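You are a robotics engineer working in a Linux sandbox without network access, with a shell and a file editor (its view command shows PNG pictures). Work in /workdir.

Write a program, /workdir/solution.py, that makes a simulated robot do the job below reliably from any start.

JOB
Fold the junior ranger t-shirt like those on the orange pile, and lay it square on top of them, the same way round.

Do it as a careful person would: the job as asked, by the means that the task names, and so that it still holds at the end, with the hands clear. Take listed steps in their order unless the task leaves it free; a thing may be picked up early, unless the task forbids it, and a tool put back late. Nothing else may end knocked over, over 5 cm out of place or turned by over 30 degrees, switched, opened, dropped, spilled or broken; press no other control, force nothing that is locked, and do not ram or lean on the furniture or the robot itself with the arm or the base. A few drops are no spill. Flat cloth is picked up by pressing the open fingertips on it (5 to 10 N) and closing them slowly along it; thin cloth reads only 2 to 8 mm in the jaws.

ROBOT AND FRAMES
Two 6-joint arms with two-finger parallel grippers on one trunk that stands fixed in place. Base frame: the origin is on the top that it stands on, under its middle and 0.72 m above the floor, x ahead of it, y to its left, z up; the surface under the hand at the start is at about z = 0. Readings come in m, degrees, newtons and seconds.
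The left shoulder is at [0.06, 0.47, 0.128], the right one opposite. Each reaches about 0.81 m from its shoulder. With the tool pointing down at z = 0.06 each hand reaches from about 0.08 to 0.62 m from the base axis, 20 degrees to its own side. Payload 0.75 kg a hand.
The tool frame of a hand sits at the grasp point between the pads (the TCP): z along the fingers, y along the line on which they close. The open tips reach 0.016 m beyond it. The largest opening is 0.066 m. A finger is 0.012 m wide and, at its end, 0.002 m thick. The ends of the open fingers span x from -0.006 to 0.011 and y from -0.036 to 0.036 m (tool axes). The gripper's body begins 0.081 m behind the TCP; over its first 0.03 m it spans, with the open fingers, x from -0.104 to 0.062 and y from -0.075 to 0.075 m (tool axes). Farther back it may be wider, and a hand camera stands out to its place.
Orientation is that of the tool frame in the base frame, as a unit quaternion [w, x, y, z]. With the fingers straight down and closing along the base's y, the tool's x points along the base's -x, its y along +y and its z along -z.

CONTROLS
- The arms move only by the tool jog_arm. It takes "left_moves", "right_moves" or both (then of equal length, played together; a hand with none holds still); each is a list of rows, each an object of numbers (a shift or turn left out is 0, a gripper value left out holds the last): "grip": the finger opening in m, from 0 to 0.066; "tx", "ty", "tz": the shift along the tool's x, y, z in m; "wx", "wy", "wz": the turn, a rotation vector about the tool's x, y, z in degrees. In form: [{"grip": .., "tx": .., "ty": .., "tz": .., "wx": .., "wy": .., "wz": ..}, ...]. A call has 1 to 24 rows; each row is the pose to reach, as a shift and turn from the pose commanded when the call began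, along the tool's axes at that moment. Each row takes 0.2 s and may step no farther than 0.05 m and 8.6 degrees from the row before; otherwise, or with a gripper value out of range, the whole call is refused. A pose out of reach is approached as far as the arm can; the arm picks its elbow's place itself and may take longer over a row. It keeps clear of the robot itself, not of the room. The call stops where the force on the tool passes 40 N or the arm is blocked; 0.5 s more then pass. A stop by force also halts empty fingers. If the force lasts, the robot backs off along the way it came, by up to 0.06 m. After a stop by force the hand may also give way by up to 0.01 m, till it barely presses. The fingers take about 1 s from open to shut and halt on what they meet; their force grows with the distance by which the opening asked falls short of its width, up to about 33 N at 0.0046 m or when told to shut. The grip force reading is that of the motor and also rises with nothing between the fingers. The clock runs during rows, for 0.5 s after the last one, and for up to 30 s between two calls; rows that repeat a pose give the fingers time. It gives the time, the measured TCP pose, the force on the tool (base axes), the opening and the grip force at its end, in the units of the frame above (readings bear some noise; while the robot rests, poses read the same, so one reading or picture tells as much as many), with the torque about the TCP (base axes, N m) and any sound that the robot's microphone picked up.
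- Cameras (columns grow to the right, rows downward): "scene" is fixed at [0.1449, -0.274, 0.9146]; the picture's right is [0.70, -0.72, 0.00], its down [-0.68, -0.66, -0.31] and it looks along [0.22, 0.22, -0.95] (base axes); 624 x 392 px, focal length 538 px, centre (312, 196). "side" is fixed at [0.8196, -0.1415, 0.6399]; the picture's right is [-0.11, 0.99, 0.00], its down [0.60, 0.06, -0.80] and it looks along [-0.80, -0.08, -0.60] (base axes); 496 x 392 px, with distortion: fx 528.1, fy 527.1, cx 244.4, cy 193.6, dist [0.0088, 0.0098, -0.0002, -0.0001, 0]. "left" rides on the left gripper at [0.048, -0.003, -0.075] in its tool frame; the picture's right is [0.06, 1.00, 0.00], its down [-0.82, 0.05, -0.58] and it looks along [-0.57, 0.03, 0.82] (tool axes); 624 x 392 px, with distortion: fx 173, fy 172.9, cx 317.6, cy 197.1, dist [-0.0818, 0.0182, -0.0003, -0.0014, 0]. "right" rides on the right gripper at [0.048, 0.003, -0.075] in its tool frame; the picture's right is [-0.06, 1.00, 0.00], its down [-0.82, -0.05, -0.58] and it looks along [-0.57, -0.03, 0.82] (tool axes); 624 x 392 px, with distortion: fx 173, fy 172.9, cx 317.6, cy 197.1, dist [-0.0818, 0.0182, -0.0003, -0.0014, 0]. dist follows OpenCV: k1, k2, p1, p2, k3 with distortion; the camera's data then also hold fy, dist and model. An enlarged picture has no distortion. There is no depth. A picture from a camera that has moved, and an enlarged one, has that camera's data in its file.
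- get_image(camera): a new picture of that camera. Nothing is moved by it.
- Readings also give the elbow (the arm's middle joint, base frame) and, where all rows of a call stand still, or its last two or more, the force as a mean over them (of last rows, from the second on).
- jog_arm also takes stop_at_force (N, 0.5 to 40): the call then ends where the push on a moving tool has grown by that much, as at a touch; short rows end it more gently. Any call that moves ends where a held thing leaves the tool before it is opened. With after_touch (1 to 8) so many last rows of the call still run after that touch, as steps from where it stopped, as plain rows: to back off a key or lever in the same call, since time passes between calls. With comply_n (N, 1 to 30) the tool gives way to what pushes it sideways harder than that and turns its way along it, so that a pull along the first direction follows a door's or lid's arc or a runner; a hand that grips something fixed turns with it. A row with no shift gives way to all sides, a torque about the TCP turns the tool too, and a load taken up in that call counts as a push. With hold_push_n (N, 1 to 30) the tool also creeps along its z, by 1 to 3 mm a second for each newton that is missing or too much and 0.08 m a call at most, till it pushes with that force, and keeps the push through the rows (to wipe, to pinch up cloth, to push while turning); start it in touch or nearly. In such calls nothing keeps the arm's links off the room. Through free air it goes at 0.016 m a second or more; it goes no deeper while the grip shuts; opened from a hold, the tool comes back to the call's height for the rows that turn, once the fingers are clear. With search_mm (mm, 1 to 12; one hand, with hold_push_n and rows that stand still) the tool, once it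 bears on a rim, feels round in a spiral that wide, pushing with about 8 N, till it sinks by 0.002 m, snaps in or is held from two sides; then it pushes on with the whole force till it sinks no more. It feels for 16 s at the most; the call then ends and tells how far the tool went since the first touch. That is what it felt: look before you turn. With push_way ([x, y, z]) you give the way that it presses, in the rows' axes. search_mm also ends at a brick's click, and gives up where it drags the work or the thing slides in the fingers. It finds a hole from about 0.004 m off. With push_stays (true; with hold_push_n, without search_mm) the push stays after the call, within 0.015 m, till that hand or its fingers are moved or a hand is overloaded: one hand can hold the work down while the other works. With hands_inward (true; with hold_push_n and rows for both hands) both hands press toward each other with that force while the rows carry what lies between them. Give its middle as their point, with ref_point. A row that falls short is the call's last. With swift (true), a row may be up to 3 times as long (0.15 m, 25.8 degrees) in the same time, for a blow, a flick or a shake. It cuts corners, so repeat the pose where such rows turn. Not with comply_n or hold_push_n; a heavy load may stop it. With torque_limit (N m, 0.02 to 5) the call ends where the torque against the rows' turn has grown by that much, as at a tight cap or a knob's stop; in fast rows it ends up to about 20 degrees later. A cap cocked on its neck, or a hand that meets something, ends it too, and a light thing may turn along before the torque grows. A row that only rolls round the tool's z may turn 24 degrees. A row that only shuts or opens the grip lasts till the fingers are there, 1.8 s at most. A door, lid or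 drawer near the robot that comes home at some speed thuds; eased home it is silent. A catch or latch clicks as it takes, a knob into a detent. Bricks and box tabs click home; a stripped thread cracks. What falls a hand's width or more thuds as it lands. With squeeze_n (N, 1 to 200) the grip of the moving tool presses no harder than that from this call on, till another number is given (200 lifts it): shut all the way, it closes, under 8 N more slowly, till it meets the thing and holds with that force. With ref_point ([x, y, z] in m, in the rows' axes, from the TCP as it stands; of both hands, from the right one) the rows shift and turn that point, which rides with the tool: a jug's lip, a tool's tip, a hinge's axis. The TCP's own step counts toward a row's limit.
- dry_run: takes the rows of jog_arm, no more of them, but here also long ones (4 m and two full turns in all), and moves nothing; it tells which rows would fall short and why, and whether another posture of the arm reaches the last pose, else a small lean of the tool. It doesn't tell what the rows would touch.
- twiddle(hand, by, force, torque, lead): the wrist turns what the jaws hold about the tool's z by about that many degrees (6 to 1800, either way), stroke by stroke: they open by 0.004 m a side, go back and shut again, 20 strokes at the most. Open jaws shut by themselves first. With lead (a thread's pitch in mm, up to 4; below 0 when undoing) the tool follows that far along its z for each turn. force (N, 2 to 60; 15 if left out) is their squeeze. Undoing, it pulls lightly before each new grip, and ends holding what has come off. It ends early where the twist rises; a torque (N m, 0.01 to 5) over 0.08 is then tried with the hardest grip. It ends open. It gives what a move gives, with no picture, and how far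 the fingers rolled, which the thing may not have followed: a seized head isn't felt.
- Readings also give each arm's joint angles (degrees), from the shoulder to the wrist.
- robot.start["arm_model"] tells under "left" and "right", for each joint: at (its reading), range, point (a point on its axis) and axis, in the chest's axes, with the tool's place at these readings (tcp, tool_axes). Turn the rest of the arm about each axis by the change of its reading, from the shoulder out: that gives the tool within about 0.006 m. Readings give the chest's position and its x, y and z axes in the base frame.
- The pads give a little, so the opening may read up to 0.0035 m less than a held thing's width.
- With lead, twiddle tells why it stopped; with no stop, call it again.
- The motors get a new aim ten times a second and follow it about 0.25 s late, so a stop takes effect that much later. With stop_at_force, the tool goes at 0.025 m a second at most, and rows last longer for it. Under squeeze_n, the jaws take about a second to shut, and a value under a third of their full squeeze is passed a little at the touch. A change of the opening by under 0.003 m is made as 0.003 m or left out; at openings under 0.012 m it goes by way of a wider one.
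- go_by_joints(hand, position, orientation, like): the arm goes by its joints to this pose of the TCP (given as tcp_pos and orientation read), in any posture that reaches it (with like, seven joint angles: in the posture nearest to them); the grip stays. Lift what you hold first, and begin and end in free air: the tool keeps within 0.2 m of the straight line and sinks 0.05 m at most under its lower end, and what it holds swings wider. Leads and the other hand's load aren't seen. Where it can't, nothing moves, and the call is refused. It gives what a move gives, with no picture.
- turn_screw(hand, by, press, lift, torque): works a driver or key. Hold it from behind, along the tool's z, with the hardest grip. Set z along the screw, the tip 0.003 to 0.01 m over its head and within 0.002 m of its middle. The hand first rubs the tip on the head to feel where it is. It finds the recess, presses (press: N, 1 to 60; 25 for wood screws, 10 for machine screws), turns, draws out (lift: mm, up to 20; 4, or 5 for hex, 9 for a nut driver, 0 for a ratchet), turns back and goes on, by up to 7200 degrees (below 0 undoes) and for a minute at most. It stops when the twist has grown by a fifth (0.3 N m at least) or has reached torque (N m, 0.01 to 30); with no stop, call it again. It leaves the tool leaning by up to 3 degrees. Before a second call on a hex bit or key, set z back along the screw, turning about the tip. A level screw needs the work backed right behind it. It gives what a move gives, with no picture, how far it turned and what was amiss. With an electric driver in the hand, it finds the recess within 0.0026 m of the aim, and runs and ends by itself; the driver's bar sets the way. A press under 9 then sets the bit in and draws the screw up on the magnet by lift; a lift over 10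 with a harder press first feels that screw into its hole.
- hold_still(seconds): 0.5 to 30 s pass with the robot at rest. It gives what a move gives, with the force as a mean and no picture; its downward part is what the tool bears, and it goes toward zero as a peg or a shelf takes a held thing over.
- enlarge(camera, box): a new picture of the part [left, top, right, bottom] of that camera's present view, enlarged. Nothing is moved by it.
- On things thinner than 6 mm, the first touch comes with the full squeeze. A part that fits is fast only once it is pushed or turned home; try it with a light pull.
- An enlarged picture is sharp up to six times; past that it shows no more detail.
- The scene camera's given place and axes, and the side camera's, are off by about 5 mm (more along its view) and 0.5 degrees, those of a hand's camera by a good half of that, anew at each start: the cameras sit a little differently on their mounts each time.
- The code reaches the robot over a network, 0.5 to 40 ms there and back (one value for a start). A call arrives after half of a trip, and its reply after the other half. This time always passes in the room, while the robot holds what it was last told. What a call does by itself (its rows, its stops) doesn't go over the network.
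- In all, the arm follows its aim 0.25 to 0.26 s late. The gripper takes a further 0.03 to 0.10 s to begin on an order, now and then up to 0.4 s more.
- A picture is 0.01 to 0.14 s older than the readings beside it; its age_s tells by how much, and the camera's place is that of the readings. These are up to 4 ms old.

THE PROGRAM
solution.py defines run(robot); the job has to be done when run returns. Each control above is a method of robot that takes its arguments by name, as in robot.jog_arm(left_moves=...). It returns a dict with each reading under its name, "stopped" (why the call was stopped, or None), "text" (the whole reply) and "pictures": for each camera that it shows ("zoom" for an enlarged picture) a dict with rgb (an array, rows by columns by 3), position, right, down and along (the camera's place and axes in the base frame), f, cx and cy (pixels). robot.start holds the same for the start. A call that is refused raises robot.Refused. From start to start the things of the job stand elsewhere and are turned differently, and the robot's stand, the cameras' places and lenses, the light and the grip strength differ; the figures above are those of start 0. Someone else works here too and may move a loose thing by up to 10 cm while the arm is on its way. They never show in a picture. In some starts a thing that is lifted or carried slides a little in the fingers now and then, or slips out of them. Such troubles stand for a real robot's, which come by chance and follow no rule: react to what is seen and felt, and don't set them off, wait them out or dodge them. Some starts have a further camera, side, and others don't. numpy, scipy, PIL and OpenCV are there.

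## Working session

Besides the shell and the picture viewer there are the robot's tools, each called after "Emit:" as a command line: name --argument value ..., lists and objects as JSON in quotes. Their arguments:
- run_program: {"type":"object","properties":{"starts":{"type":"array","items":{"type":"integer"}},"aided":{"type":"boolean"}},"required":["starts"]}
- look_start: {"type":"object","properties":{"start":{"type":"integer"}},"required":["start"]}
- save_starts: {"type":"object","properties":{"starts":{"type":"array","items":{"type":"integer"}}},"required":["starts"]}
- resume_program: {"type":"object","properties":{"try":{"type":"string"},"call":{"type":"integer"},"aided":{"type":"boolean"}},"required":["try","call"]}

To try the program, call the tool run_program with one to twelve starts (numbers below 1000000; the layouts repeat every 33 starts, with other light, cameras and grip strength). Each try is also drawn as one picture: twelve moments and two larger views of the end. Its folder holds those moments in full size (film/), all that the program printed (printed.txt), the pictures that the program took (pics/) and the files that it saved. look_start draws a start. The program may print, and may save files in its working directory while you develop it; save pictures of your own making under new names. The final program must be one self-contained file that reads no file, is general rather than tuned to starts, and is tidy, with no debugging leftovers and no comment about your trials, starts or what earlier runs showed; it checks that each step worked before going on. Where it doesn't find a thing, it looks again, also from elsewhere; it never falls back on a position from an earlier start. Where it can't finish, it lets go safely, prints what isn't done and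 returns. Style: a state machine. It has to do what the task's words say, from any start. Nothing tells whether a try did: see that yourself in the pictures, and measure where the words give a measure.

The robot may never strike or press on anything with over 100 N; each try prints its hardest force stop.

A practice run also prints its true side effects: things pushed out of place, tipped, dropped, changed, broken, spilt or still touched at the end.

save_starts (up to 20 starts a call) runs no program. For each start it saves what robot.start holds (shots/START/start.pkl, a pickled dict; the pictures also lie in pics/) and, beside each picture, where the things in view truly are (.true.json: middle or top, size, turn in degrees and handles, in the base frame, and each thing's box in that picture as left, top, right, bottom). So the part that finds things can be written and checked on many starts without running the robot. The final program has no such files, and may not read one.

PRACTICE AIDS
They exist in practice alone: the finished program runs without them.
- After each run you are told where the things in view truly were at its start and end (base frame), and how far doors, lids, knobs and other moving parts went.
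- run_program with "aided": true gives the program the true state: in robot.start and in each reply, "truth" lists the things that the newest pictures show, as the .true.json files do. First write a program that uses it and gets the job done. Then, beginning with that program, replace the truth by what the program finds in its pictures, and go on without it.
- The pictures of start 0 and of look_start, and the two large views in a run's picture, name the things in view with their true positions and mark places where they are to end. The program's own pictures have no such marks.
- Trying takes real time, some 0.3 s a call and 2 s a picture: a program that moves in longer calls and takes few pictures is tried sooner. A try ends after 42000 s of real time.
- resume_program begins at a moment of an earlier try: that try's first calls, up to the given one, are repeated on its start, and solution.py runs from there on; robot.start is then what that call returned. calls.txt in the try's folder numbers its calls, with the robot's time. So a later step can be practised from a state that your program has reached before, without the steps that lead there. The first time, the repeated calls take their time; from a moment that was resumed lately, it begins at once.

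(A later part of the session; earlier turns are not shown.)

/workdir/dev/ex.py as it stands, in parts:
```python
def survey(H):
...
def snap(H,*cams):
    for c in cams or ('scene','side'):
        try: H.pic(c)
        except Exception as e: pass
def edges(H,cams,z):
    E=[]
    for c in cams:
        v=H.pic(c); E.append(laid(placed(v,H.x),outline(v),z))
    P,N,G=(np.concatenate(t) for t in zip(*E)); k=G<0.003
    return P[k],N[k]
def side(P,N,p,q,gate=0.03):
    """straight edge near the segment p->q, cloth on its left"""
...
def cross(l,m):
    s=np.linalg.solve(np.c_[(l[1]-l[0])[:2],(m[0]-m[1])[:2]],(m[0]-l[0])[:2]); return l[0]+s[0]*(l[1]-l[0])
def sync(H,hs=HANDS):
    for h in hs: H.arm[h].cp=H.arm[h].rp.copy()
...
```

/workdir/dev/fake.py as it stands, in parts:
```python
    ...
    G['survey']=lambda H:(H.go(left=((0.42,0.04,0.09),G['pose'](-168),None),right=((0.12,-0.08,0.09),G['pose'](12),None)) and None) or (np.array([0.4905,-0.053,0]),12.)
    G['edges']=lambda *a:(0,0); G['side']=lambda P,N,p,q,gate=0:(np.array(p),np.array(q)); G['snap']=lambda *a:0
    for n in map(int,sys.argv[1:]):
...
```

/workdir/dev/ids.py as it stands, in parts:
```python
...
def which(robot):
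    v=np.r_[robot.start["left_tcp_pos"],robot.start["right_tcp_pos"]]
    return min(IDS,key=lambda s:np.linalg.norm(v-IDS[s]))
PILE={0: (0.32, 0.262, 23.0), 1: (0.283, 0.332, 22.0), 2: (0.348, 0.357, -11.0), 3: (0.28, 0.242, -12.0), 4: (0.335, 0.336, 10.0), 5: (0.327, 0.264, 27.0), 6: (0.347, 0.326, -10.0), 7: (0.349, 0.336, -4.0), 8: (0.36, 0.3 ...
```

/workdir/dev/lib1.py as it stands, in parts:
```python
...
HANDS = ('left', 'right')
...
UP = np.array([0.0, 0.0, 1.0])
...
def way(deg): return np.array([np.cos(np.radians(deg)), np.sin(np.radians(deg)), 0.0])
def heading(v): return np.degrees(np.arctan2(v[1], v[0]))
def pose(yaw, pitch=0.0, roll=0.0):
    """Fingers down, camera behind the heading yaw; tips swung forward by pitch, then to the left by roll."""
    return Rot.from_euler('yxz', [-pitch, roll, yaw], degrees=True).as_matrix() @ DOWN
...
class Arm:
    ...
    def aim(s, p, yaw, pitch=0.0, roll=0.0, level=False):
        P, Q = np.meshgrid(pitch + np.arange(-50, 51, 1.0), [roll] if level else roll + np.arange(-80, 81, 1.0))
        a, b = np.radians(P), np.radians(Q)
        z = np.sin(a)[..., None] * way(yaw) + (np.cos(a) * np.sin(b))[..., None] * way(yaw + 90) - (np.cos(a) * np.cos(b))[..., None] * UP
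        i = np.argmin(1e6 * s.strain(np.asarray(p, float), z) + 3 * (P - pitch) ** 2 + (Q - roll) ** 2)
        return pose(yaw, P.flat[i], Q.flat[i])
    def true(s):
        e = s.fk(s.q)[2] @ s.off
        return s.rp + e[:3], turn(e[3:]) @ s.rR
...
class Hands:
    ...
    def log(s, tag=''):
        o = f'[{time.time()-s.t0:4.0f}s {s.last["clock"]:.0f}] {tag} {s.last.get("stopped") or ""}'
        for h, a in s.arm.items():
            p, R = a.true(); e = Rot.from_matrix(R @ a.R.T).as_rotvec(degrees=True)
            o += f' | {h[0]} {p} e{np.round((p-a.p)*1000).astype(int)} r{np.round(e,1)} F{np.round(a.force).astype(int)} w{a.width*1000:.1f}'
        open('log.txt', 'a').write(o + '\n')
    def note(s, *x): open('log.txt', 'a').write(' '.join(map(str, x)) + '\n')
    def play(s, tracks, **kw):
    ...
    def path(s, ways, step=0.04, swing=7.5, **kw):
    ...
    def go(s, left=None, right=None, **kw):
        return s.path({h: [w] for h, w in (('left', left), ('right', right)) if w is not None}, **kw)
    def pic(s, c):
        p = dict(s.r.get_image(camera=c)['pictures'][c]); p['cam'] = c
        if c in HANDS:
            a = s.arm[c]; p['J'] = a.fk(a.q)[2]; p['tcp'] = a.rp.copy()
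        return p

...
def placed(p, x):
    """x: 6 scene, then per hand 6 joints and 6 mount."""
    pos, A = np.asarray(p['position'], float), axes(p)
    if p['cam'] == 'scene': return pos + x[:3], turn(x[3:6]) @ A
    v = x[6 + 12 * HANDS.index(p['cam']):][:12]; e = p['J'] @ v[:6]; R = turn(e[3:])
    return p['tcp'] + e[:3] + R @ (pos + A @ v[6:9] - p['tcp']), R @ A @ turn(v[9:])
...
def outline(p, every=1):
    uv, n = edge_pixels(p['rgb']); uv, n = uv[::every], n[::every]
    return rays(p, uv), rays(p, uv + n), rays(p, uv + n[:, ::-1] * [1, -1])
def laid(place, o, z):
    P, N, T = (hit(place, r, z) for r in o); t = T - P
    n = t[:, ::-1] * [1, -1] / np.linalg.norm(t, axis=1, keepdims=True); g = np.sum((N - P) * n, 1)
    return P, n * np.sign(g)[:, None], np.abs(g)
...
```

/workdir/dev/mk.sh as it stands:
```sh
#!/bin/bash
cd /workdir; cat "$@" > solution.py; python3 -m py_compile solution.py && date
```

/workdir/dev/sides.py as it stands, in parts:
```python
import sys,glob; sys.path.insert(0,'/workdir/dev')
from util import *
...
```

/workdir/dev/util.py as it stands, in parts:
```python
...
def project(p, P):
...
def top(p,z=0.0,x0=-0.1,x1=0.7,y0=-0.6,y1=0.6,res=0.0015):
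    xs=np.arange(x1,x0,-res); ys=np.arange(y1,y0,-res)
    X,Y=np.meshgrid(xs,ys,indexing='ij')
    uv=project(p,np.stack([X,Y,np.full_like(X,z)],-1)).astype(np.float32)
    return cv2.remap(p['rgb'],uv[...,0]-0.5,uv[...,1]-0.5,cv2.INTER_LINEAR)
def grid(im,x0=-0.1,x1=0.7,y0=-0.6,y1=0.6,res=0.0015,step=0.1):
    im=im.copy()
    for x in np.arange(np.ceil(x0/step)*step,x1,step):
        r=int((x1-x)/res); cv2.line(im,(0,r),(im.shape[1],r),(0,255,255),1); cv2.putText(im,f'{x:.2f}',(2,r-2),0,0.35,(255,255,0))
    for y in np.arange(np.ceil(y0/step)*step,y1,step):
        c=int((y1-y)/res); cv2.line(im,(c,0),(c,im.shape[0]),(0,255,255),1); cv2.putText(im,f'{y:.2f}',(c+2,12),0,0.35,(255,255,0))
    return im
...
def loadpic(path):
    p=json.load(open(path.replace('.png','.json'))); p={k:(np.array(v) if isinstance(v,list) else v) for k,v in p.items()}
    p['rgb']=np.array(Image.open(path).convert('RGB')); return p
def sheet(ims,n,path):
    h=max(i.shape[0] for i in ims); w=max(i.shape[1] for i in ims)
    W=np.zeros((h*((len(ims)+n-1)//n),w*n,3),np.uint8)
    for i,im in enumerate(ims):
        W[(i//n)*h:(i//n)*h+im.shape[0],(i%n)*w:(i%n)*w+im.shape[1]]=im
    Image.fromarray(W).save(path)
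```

View /tmp/a.png

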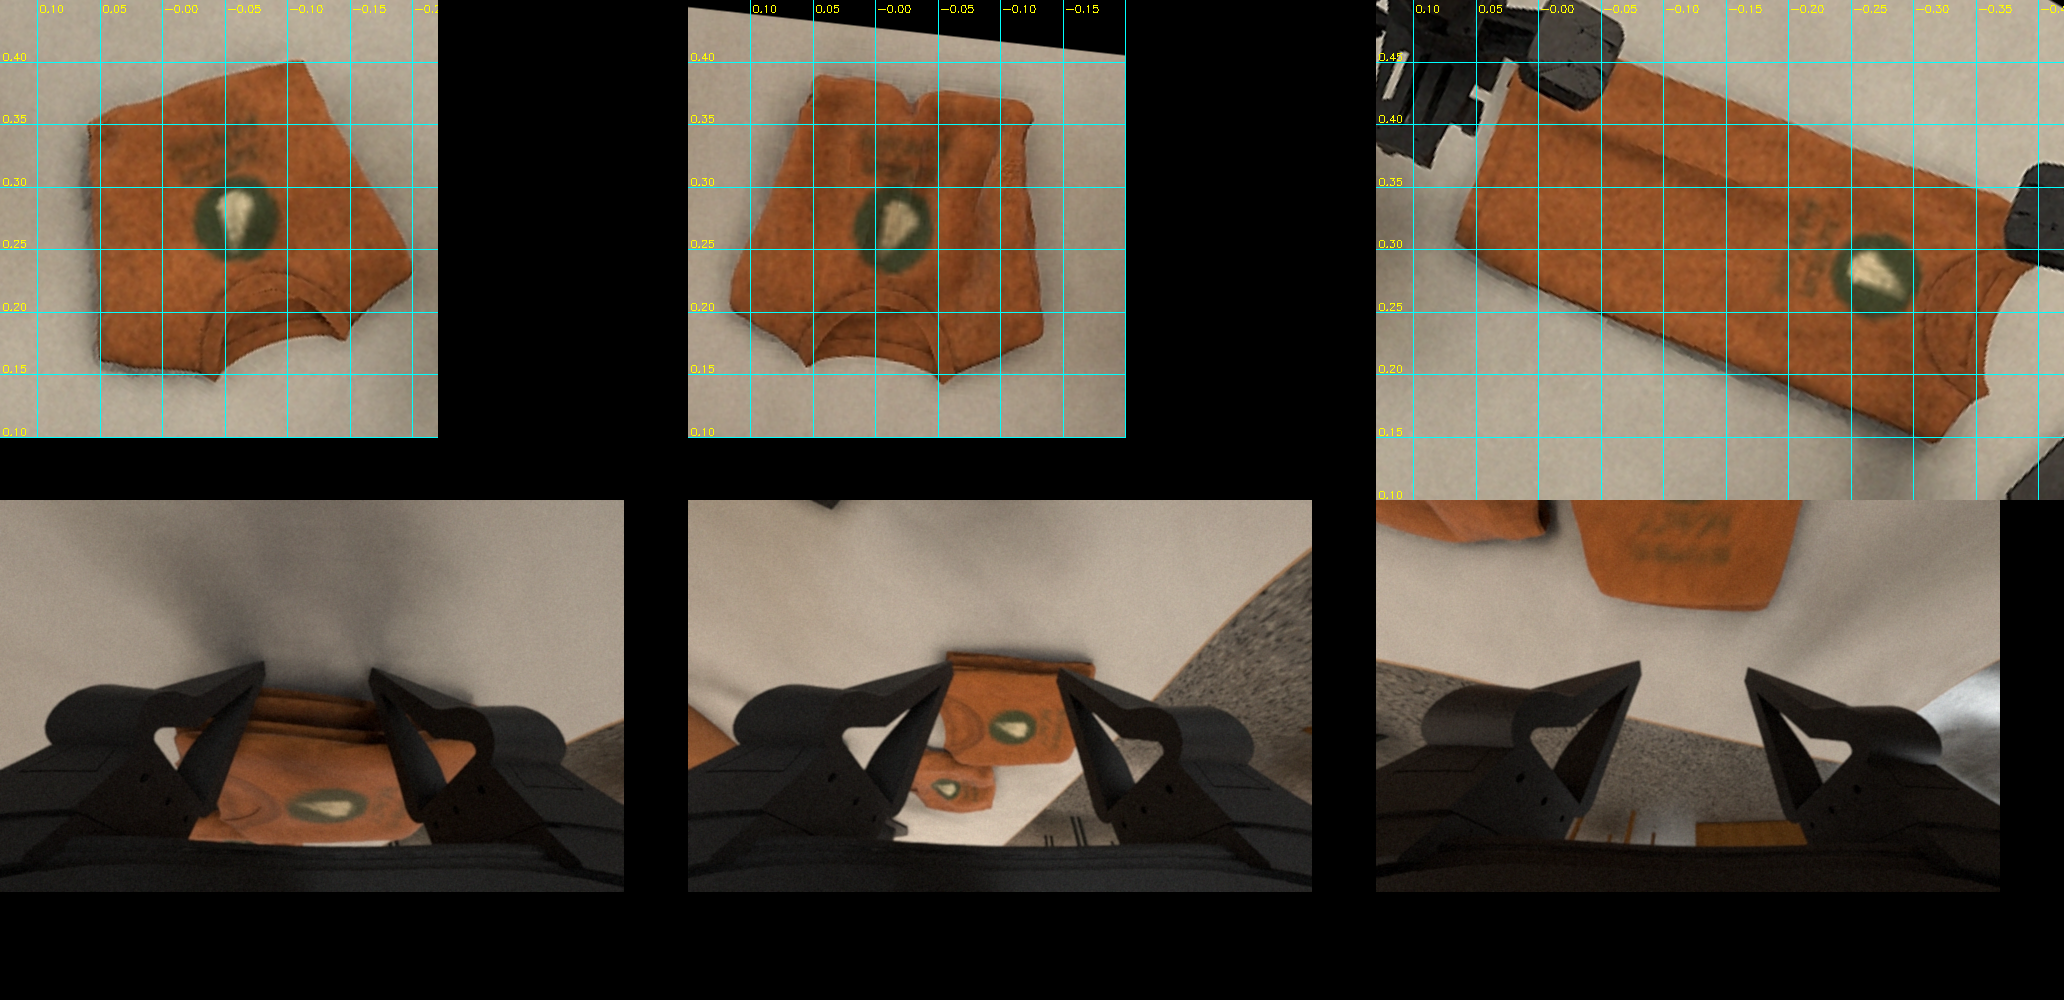

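```bash
cd /workdir; cat > dev/ex3.py <<'E'
def flat(p): return np.array([p[0], p[1], 0.0])
def wrap(a): return (a+180)%360-180
def grip_point(a):
    p,R=a.true(); return p+0.008*R[:,2]
def pinch(H,spots,opening=0.05,push=10,rows=2,top=0.004):
    at=lambda p,R,d:flat(p)+UP*top-R[:,2]*d
    H.path({h:[(at(p,R,0.04)+UP*0.015,R,opening),(at(p,R,0.026),R,opening)] for h,(p,R) in spots.items()},step=0.03); H.log('hover')
    hold=lambda gs:{h:[(H.arm[h].p,H.arm[h].R,g) for g in gs] for h in spots}
    H.play(hold([None]*11),hold_push_n=push); H.log('pressed')
    H.play(hold(np.linspace(opening,0,rows+1)[1:]),hold_push_n=push); H.log('shut')
    got={h:grip_point(H.arm[h]) for h in spots}
    H.path({h:[(H.arm[h].p+UP*0.045,None,None)] for h in spots},step=0.025); H.log('raised')
    for h in spots:
        a=H.arm[h]; z=a.cR[:,2]; a.cp=a.cp+z*((a.rp-a.cp)@z)
    return got
def held(a,g,yaw,pitch,roll):
    R=a.aim(g-0.008*pose(yaw,pitch,roll)[:,2],yaw,pitch,roll); R=a.aim(g-0.008*R[:,2],yaw,pitch,roll)
    return g-0.008*R[:,2],R,None
def release(H,final,op=0.025,up=0.07,back=0.03):
    A=H.arm
    H.path({h:[(None,None,op)] for h in final})
    ws={}
    for h,(yaw,pitch,roll) in final.items():
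        p=A[h].p-back*A[h].R[:,2]; q=p+UP*up
        ws[h]=[(p,A[h].aim(p,yaw,pitch,roll),None),(q,A[h].aim(q,yaw,pitch,roll*0.6),None)]
    H.path(ws,step=0.025); H.log('off')
def box_edges(H,v,h):
    pl=placed(v,H.x); o=outline(v); T,N,G=laid(pl,o,h-0.005); B=laid(pl,o,0.005)[0]
    f=np.sum(N*(pl[0][:2]-T),1)>0; k=G<0.004
    return np.where(f[:,None],B,T)[k],N[k]
def look_pile(H,c,ang,h=0.042,z=0.33):
    L=H.arm['left']; yaw=ang-90; p=c+0.02*way(yaw)+UP*z
    H.go(left=(p,L.aim(p,yaw),0.066),step=0.048); P,N=box_edges(H,H.pic('left'),h)
    d,n=way(ang),way(ang+90); k=lambda u,v:c+u*d+v*n
    r=side(P,N,k(-0.08,-0.095),k(0.09,-0.095),0.04); l=side(P,N,k(0.09,0.095),k(-0.08,0.095),0.04); f=side(P,N,k(0.115,-0.07),k(0.115,0.07),0.04)
    ang=heading(r[1]-r[0]+l[0]-l[1]); a,b=cross(r,f),cross(l,f); c=(a+b)/2-0.1145*way(ang); H.note('pile',c,round(ang,1),'w',np.linalg.norm(a-b))
    return c,ang
def push(H,c,ang,goal,gang,w=0.189,l=0.229):
    L=H.arm['left']; dth=wrap(gang-ang); mv=goal-c
    k=int(np.round(wrap(heading(mv)-ang-dth/2)/90)); al=wrap(heading(mv)-ang-dth/2-90*k); dist=np.linalg.norm(mv)*np.cos(np.radians(al))
    al=np.clip(al,-20,20); dist/=np.cos(np.radians(al)); dth=np.clip(dth,-np.degrees(dist/0.12),np.degrees(dist/0.12))
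    deep,wide=(w/2,l/2) if k%2 else (l/2,w/2)
    t=np.clip(-deep*np.tan(np.radians(al))-0.0064*np.radians(dth)/dist,-wide+0.05,wide-0.05)
    f=ang+90*k; flip=abs(wrap(f)+45)>125
    def hand(c,f,off,z):
        tip=c-(deep+off)*way(f)+t*way(f+90)+UP*z; yaw,pit=(wrap(f-180),-20) if flip else (wrap(f),22)
        R=L.aim(tip-0.016*pose(yaw,pit)[:,2],yaw,pit,level=True); return tip-0.016*R[:,2],R,0.066
    H.path({'left':[hand(c,f,0.04,0.11)]},step=0.048); H.path({'left':[hand(c,f,0.04,0.035)]},step=0.03); sync(H,['left'])
    ws=[hand(c,f,0.035,0.01),hand(c,f,0.008,0.01)]; n=int(dist/0.016)+1
    for i in range(n):
        c=c+dist/n*way(f+al+dth/n/2); f+=dth/n; ws.append(hand(c,f,0.004,0.01))
    H.path({'left':ws},step=0.018); H.log('pushed')
    H.path({'left':[hand(c,f,0.035,0.015),hand(c,f,0.04,0.13)]},step=0.03)
    return c,f-90*k
def halve(H,o,ang,op,push_n,v,goal,phi,u=0.213,roll=35,back=0.25):
    A=H.arm; a,b=way(ang),way(ang+90); m=o-u*a
    got=pinch(H,{'left':(m+v*b,pose(ang-90)),'right':(m-v*b,pose(ang+90))},op,push_n)
    if min(A[h].width for h in HANDS)<0.001: print('miss a'); return
    L=np.linalg.norm((got['left']-got['right'])[:2])/2+0.001
    def moves(ws,**kw):
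        l,r=[],[]
        for p,f,z,ro in ws:
            p=flat(p)+UP*z; n=way(f+90); l.append(held(A['left'],p+L*n,f-90,0,-ro)); r.append(held(A['right'],p-L*n,f+90,0,ro))
        H.path({'left':l,'right':r},**kw)
    moves([(m,ang,0.14,0),(m,ang,0.28,0)],step=0.03); H.log('hang'); snap(H,'side')
    d=way(phi); s=goal-back*d
    moves([(m+(s-m)*t,ang+(phi-ang)*t,0.28-0.015*t,15*t) for t in (0.25,0.5,0.75,1)],step=0.035); snap(H,'side')
    moves([(goal-(back-0.04)*d,phi,0.21,20),(goal-0.12*d,phi,0.115,roll)],step=0.025); H.log('half'); sync(H)
    moves([(goal-0.05*d,phi,0.05,roll),(goal,phi,0.022,roll)],step=0.018); H.log('down')
    e=flat(grip_point(A['left'])+grip_point(A['right']))/2
    release(H,{'left':(phi-90,0,-roll),'right':(phi+90,0,roll)},0.03)
    return e
def ulay(H,corner,ang,pc,pa,op,push_n,flap,over,zr,lean,h=0.042):
    A=H.arm; a,b=way(ang),way(ang+90)
    pl,pr=corner-0.022*a+flap*b,corner-0.185*a+flap*b
    Rl=A['left'].aim(pl+UP*0.06,ang,-12,level=True); pit=np.degrees(np.arcsin(Rl[:,2]@a)); H.note('pitch',pit)
    Rr=pose(ang,15)
    H.go(left=(pl+0.06*a+UP*0.12,A['left'].aim(pl+0.06*a+UP*0.12,ang,-12),op),right=(pr-0.05*a+UP*0.12,Rr,op),step=0.048)
    got=pinch(H,{'left':(pl,Rl),'right':(pr,Rr)},op,push_n,top=0.008); snap(H,'side')
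    if min(A[k].width for k in HANDS)<0.001: print('miss b'); return
    L=np.linalg.norm((got['left']-got['right'])[:2])+0.002; u=(corner-got['left'])@a
    def moves(ws,**kw):
        l,r=[],[]
        for p,f,z,ro in ws:
            p=flat(p)+UP*z; l.append(held(A['left'],p,f,-12,ro)); r.append(held(A['right'],p-L*way(f),f,15,ro))
        H.path({'left':l,'right':r},**kw)
    g=flat(got['left']); d,n=way(pa),way(pa+90); at=lambda s,z,ro:(pc+(0.1145-u)*d+s*n,pa,h+z,ro)
    moves([(g+0.04*b,ang,0.15,0),(g+0.07*b+0.02*a,ang,0.28,0),(g+0.07*b+0.04*a,ang,0.40,0)],step=0.035); H.log('hang'); snap(H,'side')
    s=at(-0.10,0.37,0); g=g+0.07*b+0.04*a
    moves([(g+(s[0]-g)*t,ang+(pa-ang)*t,0.41,0) for t in (0.25,0.5,0.75,1)],step=0.035); snap(H,'side')
    moves([at(-0.07,0.335,0),at(0.02,0.265,5),at(0.095+over,zr,10)],step=0.025); H.log('turn'); snap(H,'side','scene')
    moves([at(0.08,zr-0.025,15),at(0.03,0.135,30),at(-0.015,0.095,lean)],step=0.022); H.log('half'); snap(H,'side'); sync(H)
    moves([at(-0.055,0.055,lean),at(-0.08,0.04,lean),at(-0.095,0.03,min(lean,45))],step=0.015); H.log('down'); snap(H,'side')
    release(H,{'left':(pa,-12,35),'right':(pa,15,35)},0.03)
    H.go(right=((0.3,-0.3,0.2),pose(20),None),step=0.048)
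    return True
E
cat > dev/e6.py <<'E'
#      opa  v    phi  opb push flap over zr lean
VAR={1:(0.04,0.14,88,0.06,9,0.072,0.02,0.195,45),
     3:(0.04,0.15,88,0.066,9,0.072,0.0,0.19,45),
     5:(0.045,0.14,88,0.05,9,0.072,0.03,0.19,45),
     6:(0.04,0.13,88,0.06,12,0.072,0.02,0.18,45),
     7:(0.035,0.145,88,0.066,12,0.072,0.01,0.2,45),
     11:(0.04,0.14,88,0.055,7,0.076,0.04,0.18,45),
     12:(0.04,0.15,88,0.06,9,0.072,0.02,0.195,30),
     17:(0.045,0.14,88,0.066,7,0.076,0.03,0.175,45),
     19:(0.04,0.12,88,0.05,12,0.072,0.01,0.185,45),
     20:(0.04,0.145,88,0.06,9,0.076,0.02,0.19,55),
     22:(0.035,0.14,88,0.055,15,0.072,0.04,0.195,45),
     26:(0.04,0.14,88,0.066,9,0.08,0.02,0.185,45)}
def run(robot):
    H=Hands(robot); S=which(robot); opa,v,phi,opb,push_n,flap,over,zr,lean=VAR[S]; H.note(VAR[S]); A=H.arm
    o,ang=survey(H)
    e=halve(H,o,ang,opa,9,v,np.array([0.275,-0.04,0]),phi)
    if e is None: return
    H.go(right=((0.36,-0.36,0.16),pose(90),None),step=0.048)
    px,py,pa=PILE[S]; home=np.array([px,py,0])
    c,a0=look_pile(H,home,pa); snap(H,'scene','side'); home,ha=c,a0
    ga=max(a0,8); goal=np.array([0.265,0.09*np.cos(np.radians(ga))+0.1145*np.sin(np.radians(ga))+0.0,0])
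    for i in range(2):
        c,a0=push(H,c,a0,goal,ga); c,a0=look_pile(H,c,a0)
        if abs(c[0]-goal[0])<0.03 and abs(c[1]-goal[1])<0.02: break
    a,b=way(phi),way(phi+90); p=e-0.07*b+UP*0.13
    H.go(left=(p,A['left'].aim(p,phi,-12),None),right=(e-0.24*a-0.12*b+UP*0.13,pose(phi,15),None),step=0.048)
    P,N=edges(H,('scene','left','right'),0.005)
    f=side(P,N,e-0.14*b,e+0.14*b,0.025); r=side(P,N,e-0.06*a-0.167*b,e-0.01*a-0.167*b,0.02); H.note(f,r)
    if f is None: f=(e-0.14*b,e+0.14*b)
    ang=heading(f[1]-f[0])-90; corner=cross(f,(e-0.167*b,e-0.167*b+a))
    if not ulay(H,corner,ang,c,a0,opb,push_n,flap,over,zr,lean): return
    p=c+0.02*way(a0-90)+UP*0.33; H.go(left=(p,A['left'].aim(p,a0-90),0.066),step=0.048); snap(H,'left')
    H.go(left=((0.25,0.55,0.24),pose(0),None),step=0.048); snap(H)
    for b in ('scene',):
        pass
E
cat >> dev/fake.py <<'E'
E
sed -i "s/G\['snap'\]=lambda \*a:0/G['snap']=lambda *a:0; G['box_edges']=lambda *a:(0,0)/" dev/fake.py
dev/mk.sh dev/lib1.py dev/ids.py dev/ex.py dev/ex3.py dev/e6.py; python3 dev/fake.py 1 3 5 6 7 11 12 17 19 20 22 26 | cut -c1-110 | head -50;  grep -E '^pile|turn|half|down' /tmp/log.txt | cut -c1-150
```

```text
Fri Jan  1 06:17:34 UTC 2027
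1 t 75 ['pitch -16.000000000000004'] unreach 0 jump 24
3 t 76 ['pitch -16.000000000000004'] unreach 0 jump 25
    39.9 left [0.268 0.086 0.33 ] [ 62.  21.  40.  -1. 116. -21.] 0.0 25
5 t 86 ['pitch -16.000000000000004'] unreach 0 jump 23
6 t 78 ['pitch -16.000000000000004'] unreach 0 jump 25
7 t 77 ['pitch -16.000000000000004'] unreach 0 jump 25
11 t 78 ['pitch -14.999999999999998'] unreach 0 jump 25
    40.9 left [0.268 0.086 0.33 ] [ 62.  21.  40.  -1. 116. -21.] 0.0 25
12 t 78 ['pitch -16.000000000000004'] unreach 0 jump 24
17 t 77 ['pitch -14.999999999999998'] unreach 0 jump 25
19 t 86 ['pitch -16.000000000000004'] unreach 0 jump 24
20 t 76 ['pitch -14.999999999999998'] unreach 0 jump 28
    61.5 right [0.225 0.084 0.142] [67. 19. 98. 61. 20.  8.] 0.0 28
    63.8 right [0.243 0.014 0.082] [ 62.  16. 113.  79.  19. -17.] 0.0 26
22 t 88 ['pitch -16.000000000000004'] unreach 0 jump 37
    75.3 right [0.214 0.006 0.082] [ 66.  13. 115.  64.  16.   0.] 0.0 37
    78.1 right [ 0.216 -0.009  0.083] [ 65.  11. 119.  76.  16. -12.] 0.0 26
26 t 86 ['pitch -14.0'] unreach 0 jump 24
[   0s 21] half  | l [ 0.13  -0.15   0.122] e[0 0 0] r[ 0. -0. -0.] F[ 2 -2  1] w3.0 | r [ 0.412 -0.16   0.122] e[0 0 0] r[-0.  0.  0.] F[0 0 0] w3.0
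[   0s 24] down  | l [ 0.134 -0.031  0.029] e[0 0 0] r[ 0. -0. -0.] F[ 2 -2  1] w3.0 | r [ 0.415 -0.043  0.03 ] e[0 0 0] r[-0.  0.  0.] F[0 0 0] w3.0
pile [0.31  0.275 0.   ] 22.0 w 0.18999999999999997
pile [0.315 0.147 0.   ] 22.0 w 0.19000000000000003
pile [0.265 0.127 0.   ] 22.0 w 0.19000000000000003
[   1s 72] turn  | l [0.312 0.268 0.235] e[0 0 0] r[ 0. -0. -0.] F[ 2 -2  1] w3.0 | r [0.152 0.2   0.233] e[0 0 0] r[-0. -0.  0.] F[0 0 0] w3.0
[   1s 74] half  | l [0.361 0.145 0.144] e[0 0 0] r[ 0. -0. -0.] F[ 2 -2  1] w3.0 | r [0.202 0.079 0.142] e[0 0 0] r[-0. -0.  0.] F[0 0 0] w3.0
[   1s 76] down  | l [0.391 0.073 0.08 ] e[0 0 0] r[ 0. -0. -0.] F[ 2 -2  1] w3.0 | r [0.232 0.005 0.077] e[0 0 0] r[-0. -0.  0.] F[0 0 0] w3.0
```

Emit:
run_program --starts '[1,3,5,6,7,11,12,17,19,20,22,26]'

```text
start 1: the program crashed; ended at 49 s after 31 calls; force stops 0; side effects: ranger pile was pushed out of place; picture: runs/009_start1/film.png
truly, at the start (base frame, m): orange t-shirt middle [0.264, -0.101, 0.002], its own corners (two of the hem, then the upper outer ends) [[0.525, -0.216, 0.002], [0.456, 0.11, 0.002], [0.099, 0.122, 0.003], [0.204, -0.372, 0.003]], the middle of its top edge [0.066, -0.143, 0.002], 100% lying open; folded orange t-shirt middle [0.283, 0.332, 0.031], turned 112.0 degrees; folded orange t-shirt middle [0.286, 0.329, 0.01], turned 110.0 degrees
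truly, at the end (base frame, m): orange t-shirt middle [0.269, -0.125, 0.008], its own corners (two of the hem, then the upper outer ends) [[0.433, -0.212, 0.002], [0.147, -0.186, 0.002], [0.095, -0.143, 0.001], [0.482, -0.155, 0.001]], the middle of its top edge [0.262, -0.249, 0.002], 55% lying open; folded orange t-shirt middle [0.338, 0.17, 0.031], turned 116.0 degrees; folded orange t-shirt middle [0.341, 0.175, 0.01], turned 115.0 degrees
Traceback (most recent call last):
  File "solution.py", line 365, in run
    c,a0=push(H,c,a0,goal,ga); c,a0=look_pile(H,c,a0)
                                    ~~~~~~~~~^^^^^^^^
  File "solution.py", line 281, in look_pile
    ang=heading(r[1]-r[0]+l[0]-l[1]); a,b=cross(r,f),cross(l,f); c=(a+b)/2-0.1145*way(ang); H.note('pile',c,round(ang,1),'w',np.linalg.norm(a-b))
                                          ~~~~~^^^^^
  File "solution.py", line 240, in cross
    s=np.linalg.solve(np.c_[(l[1]-l[0])[:2],(m[0]-m[1])[:2]],(m[0]-l[0])[:2]); return l[0]+s[0]*(l[1]-l[0])
                                             ~^^^
TypeError: 'NoneType' object is not subscriptable

start 3: the program ran to its end; ended at 95 s after 60 calls; force stops 0; side effects: ranger pile was pushed out of place; picture: runs/009_start3/film.png
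truly, at the start (base frame, m): orange t-shirt middle [0.264, -0.101, 0.002], its own corners (two of the hem, then the upper outer ends) [[0.525, -0.216, 0.002], [0.456, 0.11, 0.002], [0.099, 0.122, 0.003], [0.204, -0.372, 0.003]], the middle of its top edge [0.066, -0.143, 0.002], 100% lying open; folded orange t-shirt middle [0.28, 0.242, 0.031], turned 78.0 degrees; folded orange t-shirt middle [0.282, 0.241, 0.01], turned 75.0 degrees
truly, at the end (base frame, m): orange t-shirt middle [0.277, 0.098, 0.055], its own corners (two of the hem, then the upper outer ends) [[0.2, 0.048, 0.043], [0.18, 0.132, 0.043], [0.234, 0.095, 0.042], [0.243, 0.128, 0.061]], the middle of its top edge [0.165, 0.073, 0.04], 30% lying open

start 5: the program crashed; ended at 55 s after 31 calls; force stops 0; side effects: ranger pile was pushed out of place; picture: runs/009_start5/film.png
truly, at the start (base frame, m): orange t-shirt middle [0.264, -0.101, 0.002], its own corners (two of the hem, then the upper outer ends) [[0.525, -0.216, 0.002], [0.456, 0.11, 0.002], [0.099, 0.122, 0.003], [0.204, -0.372, 0.003]], the middle of its top edge [0.066, -0.143, 0.002], 100% lying open; folded orange t-shirt middle [0.327, 0.264, 0.031], turned 117.0 degrees; folded orange t-shirt middle [0.33, 0.265, 0.01], turned 115.0 degrees
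truly, at the end (base frame, m): orange t-shirt middle [0.269, -0.124, 0.006], its own corners (two of the hem, then the upper outer ends) [[0.434, -0.219, 0.002], [0.109, -0.217, 0.002], [0.084, -0.124, 0.001], [0.47, -0.147, 0.001]], the middle of its top edge [0.259, -0.245, 0.002], 56% lying open; folded orange t-shirt middle [0.223, 0.202, 0.031], turned 116.0 degrees; folded orange t-shirt middle [0.225, 0.202, 0.01], turned 114.0 degrees
Traceback (most recent call last):
  File "solution.py", line 365, in run
    c,a0=push(H,c,a0,goal,ga); c,a0=look_pile(H,c,a0)
                                    ~~~~~~~~~^^^^^^^^
  File "solution.py", line 281, in look_pile
    ang=heading(r[1]-r[0]+l[0]-l[1]); a,b=cross(r,f),cross(l,f); c=(a+b)/2-0.1145*way(ang); H.note('pile',c,round(ang,1),'w',np.linalg.norm(a-b))
                ~^^^
TypeError: 'NoneType' object is not subscriptable

start 6: the program crashed; ended at 54 s after 31 calls; force stops 0; side effects: ranger pile was pushed out of place; picture: runs/009_start6/film.png
truly, at the start (base frame, m): orange t-shirt middle [0.264, -0.101, 0.002], its own corners (two of the hem, then the upper outer ends) [[0.525, -0.216, 0.002], [0.456, 0.11, 0.002], [0.099, 0.122, 0.003], [0.204, -0.372, 0.003]], the middle of its top edge [0.066, -0.143, 0.002], 100% lying open; folded orange t-shirt middle [0.347, 0.326, 0.031], turned 80.0 degrees; folded orange t-shirt middle [0.349, 0.327, 0.01], turned 78.0 degrees
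truly, at the end (base frame, m): orange t-shirt middle [0.273, -0.132, 0.008], its own corners (two of the hem, then the upper outer ends) [[0.429, -0.222, 0.002], [0.115, -0.221, 0.002], [0.094, -0.142, 0.001], [0.479, -0.154, 0.001]], the middle of its top edge [0.268, -0.255, 0.002], 54% lying open; folded orange t-shirt middle [0.327, 0.116, 0.031], turned 103.0 degrees; folded orange t-shirt middle [0.328, 0.111, 0.01], turned 101.0 degrees
Traceback (most recent call last):
  File "solution.py", line 365, in run
    c,a0=push(H,c,a0,goal,ga); c,a0=look_pile(H,c,a0)
                                    ~~~~~~~~~^^^^^^^^
  File "solution.py", line 281, in look_pile
    ang=heading(r[1]-r[0]+l[0]-l[1]); a,b=cross(r,f),cross(l,f); c=(a+b)/2-0.1145*way(ang); H.note('pile',c,round(ang,1),'w',np.linalg.norm(a-b))
                                          ~~~~~^^^^^
  File "solution.py", line 240, in cross
    s=np.linalg.solve(np.c_[(l[1]-l[0])[:2],(m[0]-m[1])[:2]],(m[0]-l[0])[:2]); return l[0]+s[0]*(l[1]-l[0])
                                             ~^^^
TypeError: 'NoneType' object is not subscriptable

start 7: the program crashed; ended at 51 s after 31 calls; force stops 0; side effects: ranger pile was pushed out of place; picture: runs/009_start7/film.png
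truly, at the start (base frame, m): orange t-shirt middle [0.264, -0.101, 0.002], its own corners (two of the hem, then the upper outer ends) [[0.525, -0.216, 0.002], [0.456, 0.11, 0.002], [0.099, 0.122, 0.003], [0.204, -0.372, 0.003]], the middle of its top edge [0.066, -0.143, 0.002], 100% lying open; folded orange t-shirt middle [0.349, 0.336, 0.031], turned 86.0 degrees; folded orange t-shirt middle [0.351, 0.336, 0.01], turned 83.0 degrees
truly, at the end (base frame, m): orange t-shirt middle [0.271, -0.132, 0.007], its own corners (two of the hem, then the upper outer ends) [[0.431, -0.235, 0.002], [0.107, -0.226, 0.002], [0.09, -0.138, 0.001], [0.476, -0.154, 0.001]], the middle of its top edge [0.273, -0.248, 0.002], 53% lying open; folded orange t-shirt middle [0.34, 0.118, 0.031], turned 104.0 degrees; folded orange t-shirt middle [0.342, 0.114, 0.01], turned 102.0 degrees
Traceback (most recent call last):
  File "solution.py", line 365, in run
    c,a0=push(H,c,a0,goal,ga); c,a0=look_pile(H,c,a0)
                                    ~~~~~~~~~^^^^^^^^
  File "solution.py", line 281, in look_pile
    ang=heading(r[1]-r[0]+l[0]-l[1]); a,b=cross(r,f),cross(l,f); c=(a+b)/2-0.1145*way(ang); H.note('pile',c,round(ang,1),'w',np.linalg.norm(a-b))
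                                          ~~~~~^^^^^
  File "solution.py", line 240, in cross
    s=np.linalg.solve(np.c_[(l[1]-l[0])[:2],(m[0]-m[1])[:2]],(m[0]-l[0])[:2]); return l[0]+s[0]*(l[1]-l[0])
                                             ~^^^
TypeError: 'NoneType' object is not subscriptable

start 11: the program ran to its end; ended at 95 s after 60 calls; force stops 0; side effects: ranger pile was pushed out of place; picture: runs/009_start11/film.png
truly, at the start (base frame, m): orange t-shirt middle [0.264, -0.101, 0.002], its own corners (two of the hem, then the upper outer ends) [[0.525, -0.216, 0.002], [0.456, 0.11, 0.002], [0.099, 0.122, 0.003], [0.204, -0.372, 0.003]], the middle of its top edge [0.066, -0.143, 0.002], 100% lying open; folded orange t-shirt middle [0.285, 0.318, 0.031], turned 77.0 degrees; folded orange t-shirt middle [0.286, 0.317, 0.01], turned 74.0 degrees
truly, at the end (base frame, m): orange t-shirt middle [0.276, 0.104, 0.053], its own corners (two of the hem, then the upper outer ends) [[0.2, 0.061, 0.043], [0.185, 0.138, 0.043], [0.257, 0.089, 0.043], [0.24, 0.13, 0.048]], the middle of its top edge [0.158, 0.074, 0.036], 32% lying open

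start 12: the program ran to its end; ended at 103 s after 66 calls; force stops 0; side effects: ranger pile was pushed out of place; picture: runs/009_start12/film.png
truly, at the start (base frame, m): orange t-shirt middle [0.264, -0.101, 0.002], its own corners (two of the hem, then the upper outer ends) [[0.525, -0.216, 0.002], [0.456, 0.11, 0.002], [0.099, 0.122, 0.003], [0.204, -0.372, 0.003]], the middle of its top edge [0.066, -0.143, 0.002], 100% lying open; folded orange t-shirt middle [0.335, 0.38, 0.031], turned 92.0 degrees; folded orange t-shirt middle [0.336, 0.377, 0.01], turned 89.0 degrees
truly, at the end (base frame, m): orange t-shirt middle [0.277, 0.088, 0.051], its own corners (two of the hem, then the upper outer ends) [[0.216, 0.033, 0.045], [0.181, 0.142, 0.043], [0.239, 0.084, 0.043], [0.262, 0.107, 0.048]], the middle of its top edge [0.16, 0.057, 0.043], 33% lying open; folded orange t-shirt middle [0.268, 0.102, 0.031], turned 100.0 degrees

start 17: the program ran to its end; ended at 109 s after 66 calls; force stops 0; side effects: ranger pile was pushed out of place; picture: runs/009_start17/film.png
truly, at the start (base frame, m): orange t-shirt middle [0.264, -0.101, 0.002], its own corners (two of the hem, then the upper outer ends) [[0.525, -0.216, 0.002], [0.456, 0.11, 0.002], [0.099, 0.122, 0.003], [0.204, -0.372, 0.003]], the middle of its top edge [0.066, -0.143, 0.002], 100% lying open; folded orange t-shirt middle [0.286, 0.334, 0.031], turned 99.0 degrees; folded orange t-shirt middle [0.287, 0.325, 0.01], turned 97.0 degrees
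truly, at the end (base frame, m): orange t-shirt middle [0.283, 0.096, 0.053], its own corners (two of the hem, then the upper outer ends) [[0.207, 0.042, 0.043], [0.2, 0.135, 0.043], [0.267, 0.091, 0.042], [0.24, 0.121, 0.053]], the middle of its top edge [0.163, 0.066, 0.043], 33% lying open; folded orange t-shirt middle [0.271, 0.109, 0.031], turned 100.0 degrees

start 19: the program crashed; ended at 54 s after 31 calls; force stops 0; side effects: ranger pile was pushed out of place; picture: runs/009_start19/film.png
truly, at the start (base frame, m): orange t-shirt middle [0.264, -0.101, 0.002], its own corners (two of the hem, then the upper outer ends) [[0.525, -0.216, 0.002], [0.456, 0.11, 0.002], [0.099, 0.122, 0.003], [0.204, -0.372, 0.003]], the middle of its top edge [0.066, -0.143, 0.002], 100% lying open; folded orange t-shirt middle [0.343, 0.284, 0.031], turned 111.0 degrees; folded orange t-shirt middle [0.346, 0.28, 0.01], turned 108.0 degrees
truly, at the end (base frame, m): orange t-shirt middle [0.273, -0.131, 0.008], its own corners (two of the hem, then the upper outer ends) [[0.432, -0.209, 0.011], [0.14, -0.214, 0.003], [0.101, -0.14, 0.001], [0.445, -0.149, 0.001]], the middle of its top edge [0.271, -0.248, 0.002], 51% lying open; folded orange t-shirt middle [0.229, 0.233, 0.031], turned 113.0 degrees; folded orange t-shirt middle [0.23, 0.23, 0.01], turned 110.0 degrees
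Traceback (most recent call last):
  File "solution.py", line 365, in run
    c,a0=push(H,c,a0,goal,ga); c,a0=look_pile(H,c,a0)
                                    ~~~~~~~~~^^^^^^^^
  File "solution.py", line 281, in look_pile
    ang=heading(r[1]-r[0]+l[0]-l[1]); a,b=cross(r,f),cross(l,f); c=(a+b)/2-0.1145*way(ang); H.note('pile',c,round(ang,1),'w',np.linalg.norm(a-b))
                ~^^^
TypeError: 'NoneType' object is not subscriptable

start 20: the program ran to its end; ended at 102 s after 66 calls; force stops 0; side effects: ranger pile was pushed out of place; picture: runs/009_start20/film.png
truly, at the start (base frame, m): orange t-shirt middle [0.264, -0.101, 0.002], its own corners (two of the hem, then the upper outer ends) [[0.525, -0.216, 0.002], [0.456, 0.11, 0.002], [0.099, 0.122, 0.003], [0.204, -0.372, 0.003]], the middle of its top edge [0.066, -0.143, 0.002], 100% lying open; folded orange t-shirt middle [0.306, 0.282, 0.031], turned 105.0 degrees; folded orange t-shirt middle [0.307, 0.273, 0.01], turned 103.0 degrees
truly, at the end (base frame, m): orange t-shirt middle [0.272, 0.112, 0.054], its own corners (two of the hem, then the upper outer ends) [[0.199, 0.042, 0.043], [0.18, 0.124, 0.043], [0.241, 0.084, 0.043], [0.236, 0.136, 0.051]], the middle of its top edge [0.167, 0.061, 0.04], 30% lying open

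start 22: the program crashed; ended at 54 s after 31 calls; force stops 0; side effects: ranger pile was pushed out of place; picture: runs/009_start22/film.png
truly, at the start (base frame, m): orange t-shirt middle [0.264, -0.101, 0.002], its own corners (two of the hem, then the upper outer ends) [[0.525, -0.216, 0.002], [0.456, 0.11, 0.002], [0.099, 0.122, 0.003], [0.204, -0.372, 0.003]], the middle of its top edge [0.066, -0.143, 0.002], 100% lying open; folded orange t-shirt middle [0.318, 0.295, 0.031], turned 104.0 degrees; folded orange t-shirt middle [0.319, 0.286, 0.01], turned 101.0 degrees
truly, at the end (base frame, m): orange t-shirt middle [0.276, -0.133, 0.007], its own corners (two of the hem, then the upper outer ends) [[0.436, -0.223, 0.002], [0.118, -0.197, 0.012], [0.092, -0.138, 0.001], [0.47, -0.177, 0.001]], the middle of its top edge [0.277, -0.254, 0.002], 54% lying open; folded orange t-shirt middle [0.346, 0.141, 0.031], turned 107.0 degrees; folded orange t-shirt middle [0.348, 0.139, 0.01], turned 106.0 degrees
Traceback (most recent call last):
  File "solution.py", line 365, in run
    c,a0=push(H,c,a0,goal,ga); c,a0=look_pile(H,c,a0)
                                    ~~~~~~~~~^^^^^^^^
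  File "solution.py", line 281, in look_pile
    ang=heading(r[1]-r[0]+l[0]-l[1]); a,b=cross(r,f),cross(l,f); c=(a+b)/2-0.1145*way(ang); H.note('pile',c,round(ang,1),'w',np.linalg.norm(a-b))
                                          ~~~~~^^^^^
  File "solution.py", line 240, in cross
    s=np.linalg.solve(np.c_[(l[1]-l[0])[:2],(m[0]-m[1])[:2]],(m[0]-l[0])[:2]); return l[0]+s[0]*(l[1]-l[0])
                                             ~^^^
TypeError: 'NoneType' object is not subscriptable

start 26: the program crashed; ended at 37 s after 23 calls; force stops 0; side effects: none; picture: runs/009_start26/film.png
truly, at the start (base frame, m): orange t-shirt middle [0.264, -0.101, 0.002], its own corners (two of the hem, then the upper outer ends) [[0.525, -0.216, 0.002], [0.456, 0.11, 0.002], [0.099, 0.122, 0.003], [0.204, -0.372, 0.003]], the middle of its top edge [0.066, -0.143, 0.002], 100% lying open; folded orange t-shirt middle [0.31, 0.275, 0.031], turned 112.0 degrees; folded orange t-shirt middle [0.313, 0.272, 0.01], turned 110.0 degrees
truly, at the end (base frame, m): orange t-shirt middle [0.277, -0.128, 0.007], its own corners (two of the hem, then the upper outer ends) [[0.446, -0.21, 0.002], [0.126, -0.207, 0.002], [0.083, -0.132, 0.001], [0.497, -0.165, 0.001]], the middle of its top edge [0.271, -0.252, 0.002], 54% lying open; folded orange t-shirt middle [0.31, 0.275, 0.031], turned 112.0 degrees; folded orange t-shirt middle [0.313, 0.272, 0.01], turned 110.0 degrees
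Traceback (most recent call last):
  File "solution.py", line 362, in run
    c,a0=look_pile(H,home,pa); snap(H,'scene','side'); home,ha=c,a0
         ~~~~~~~~~^^^^^^^^^^^
  File "solution.py", line 281, in look_pile
    ang=heading(r[1]-r[0]+l[0]-l[1]); a,b=cross(r,f),cross(l,f); c=(a+b)/2-0.1145*way(ang); H.note('pile',c,round(ang,1),'w',np.linalg.norm(a-b))
                          ~^^^
TypeError: 'NoneType' object is not subscriptable
```

```bash
cd /workdir; cat > /tmp/v.py <<'E'
import sys,glob; sys.path.insert(0,'/workdir/dev')
from util import *
ims=[]
def lab(im,t): im=im.copy(); cv2.putText(im,t,(5,im.shape[0]-8),0,0.6,(255,255,255),2); return im
for s in (3,11,12,17,20):
    fs=sorted(glob.glob(f'/workdir/runs/009_start{s}/pics/*_scene.png')); p=loadpic(fs[-1]); B=(0.1,0.45,-0.07,0.28)
    ims.append(lab(grid(top(p,0.055,*B,0.001),*B,0.001,0.05),str(s)))
for s in (3,11,12,17,20):
    fs=sorted(glob.glob(f'/workdir/runs/009_start{s}/pics/*_left.png')); p=loadpic(fs[-1]); B=(0.1,0.45,-0.07,0.28)
    ims.append(lab(top(p,0.055,*B,0.001),str(s)))
for s in (3,11,12,17,20):
    fs=sorted(glob.glob(f'/workdir/runs/009_start{s}/pics/*_side.png')); p=loadpic(fs[-1]); uv=project(p,[0.27,0.1,0.04]).astype(int)
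    im=np.pad(p['rgb'],((200,200),(200,200),(0,0)))[uv[1]+100:uv[1]+300,uv[0]+100:uv[0]+300]
    ims.append(lab(cv2.resize(im,(350,350),interpolation=cv2.INTER_CUBIC),str(s)))
for s in (1,5,19,22,26):
    fs=sorted(glob.glob(f'/workdir/runs/009_start{s}/pics/*_scene.png')); p=loadpic(fs[-1]); B=(0.02,0.55,-0.4,0.13)
    ims.append(lab(top(p,0.005,*B,0.53/350),str(s))[:350,:350])
sheet(ims,5,'/tmp/a.png')
E
python3 /tmp/v.py
```

```text
(no output)
```

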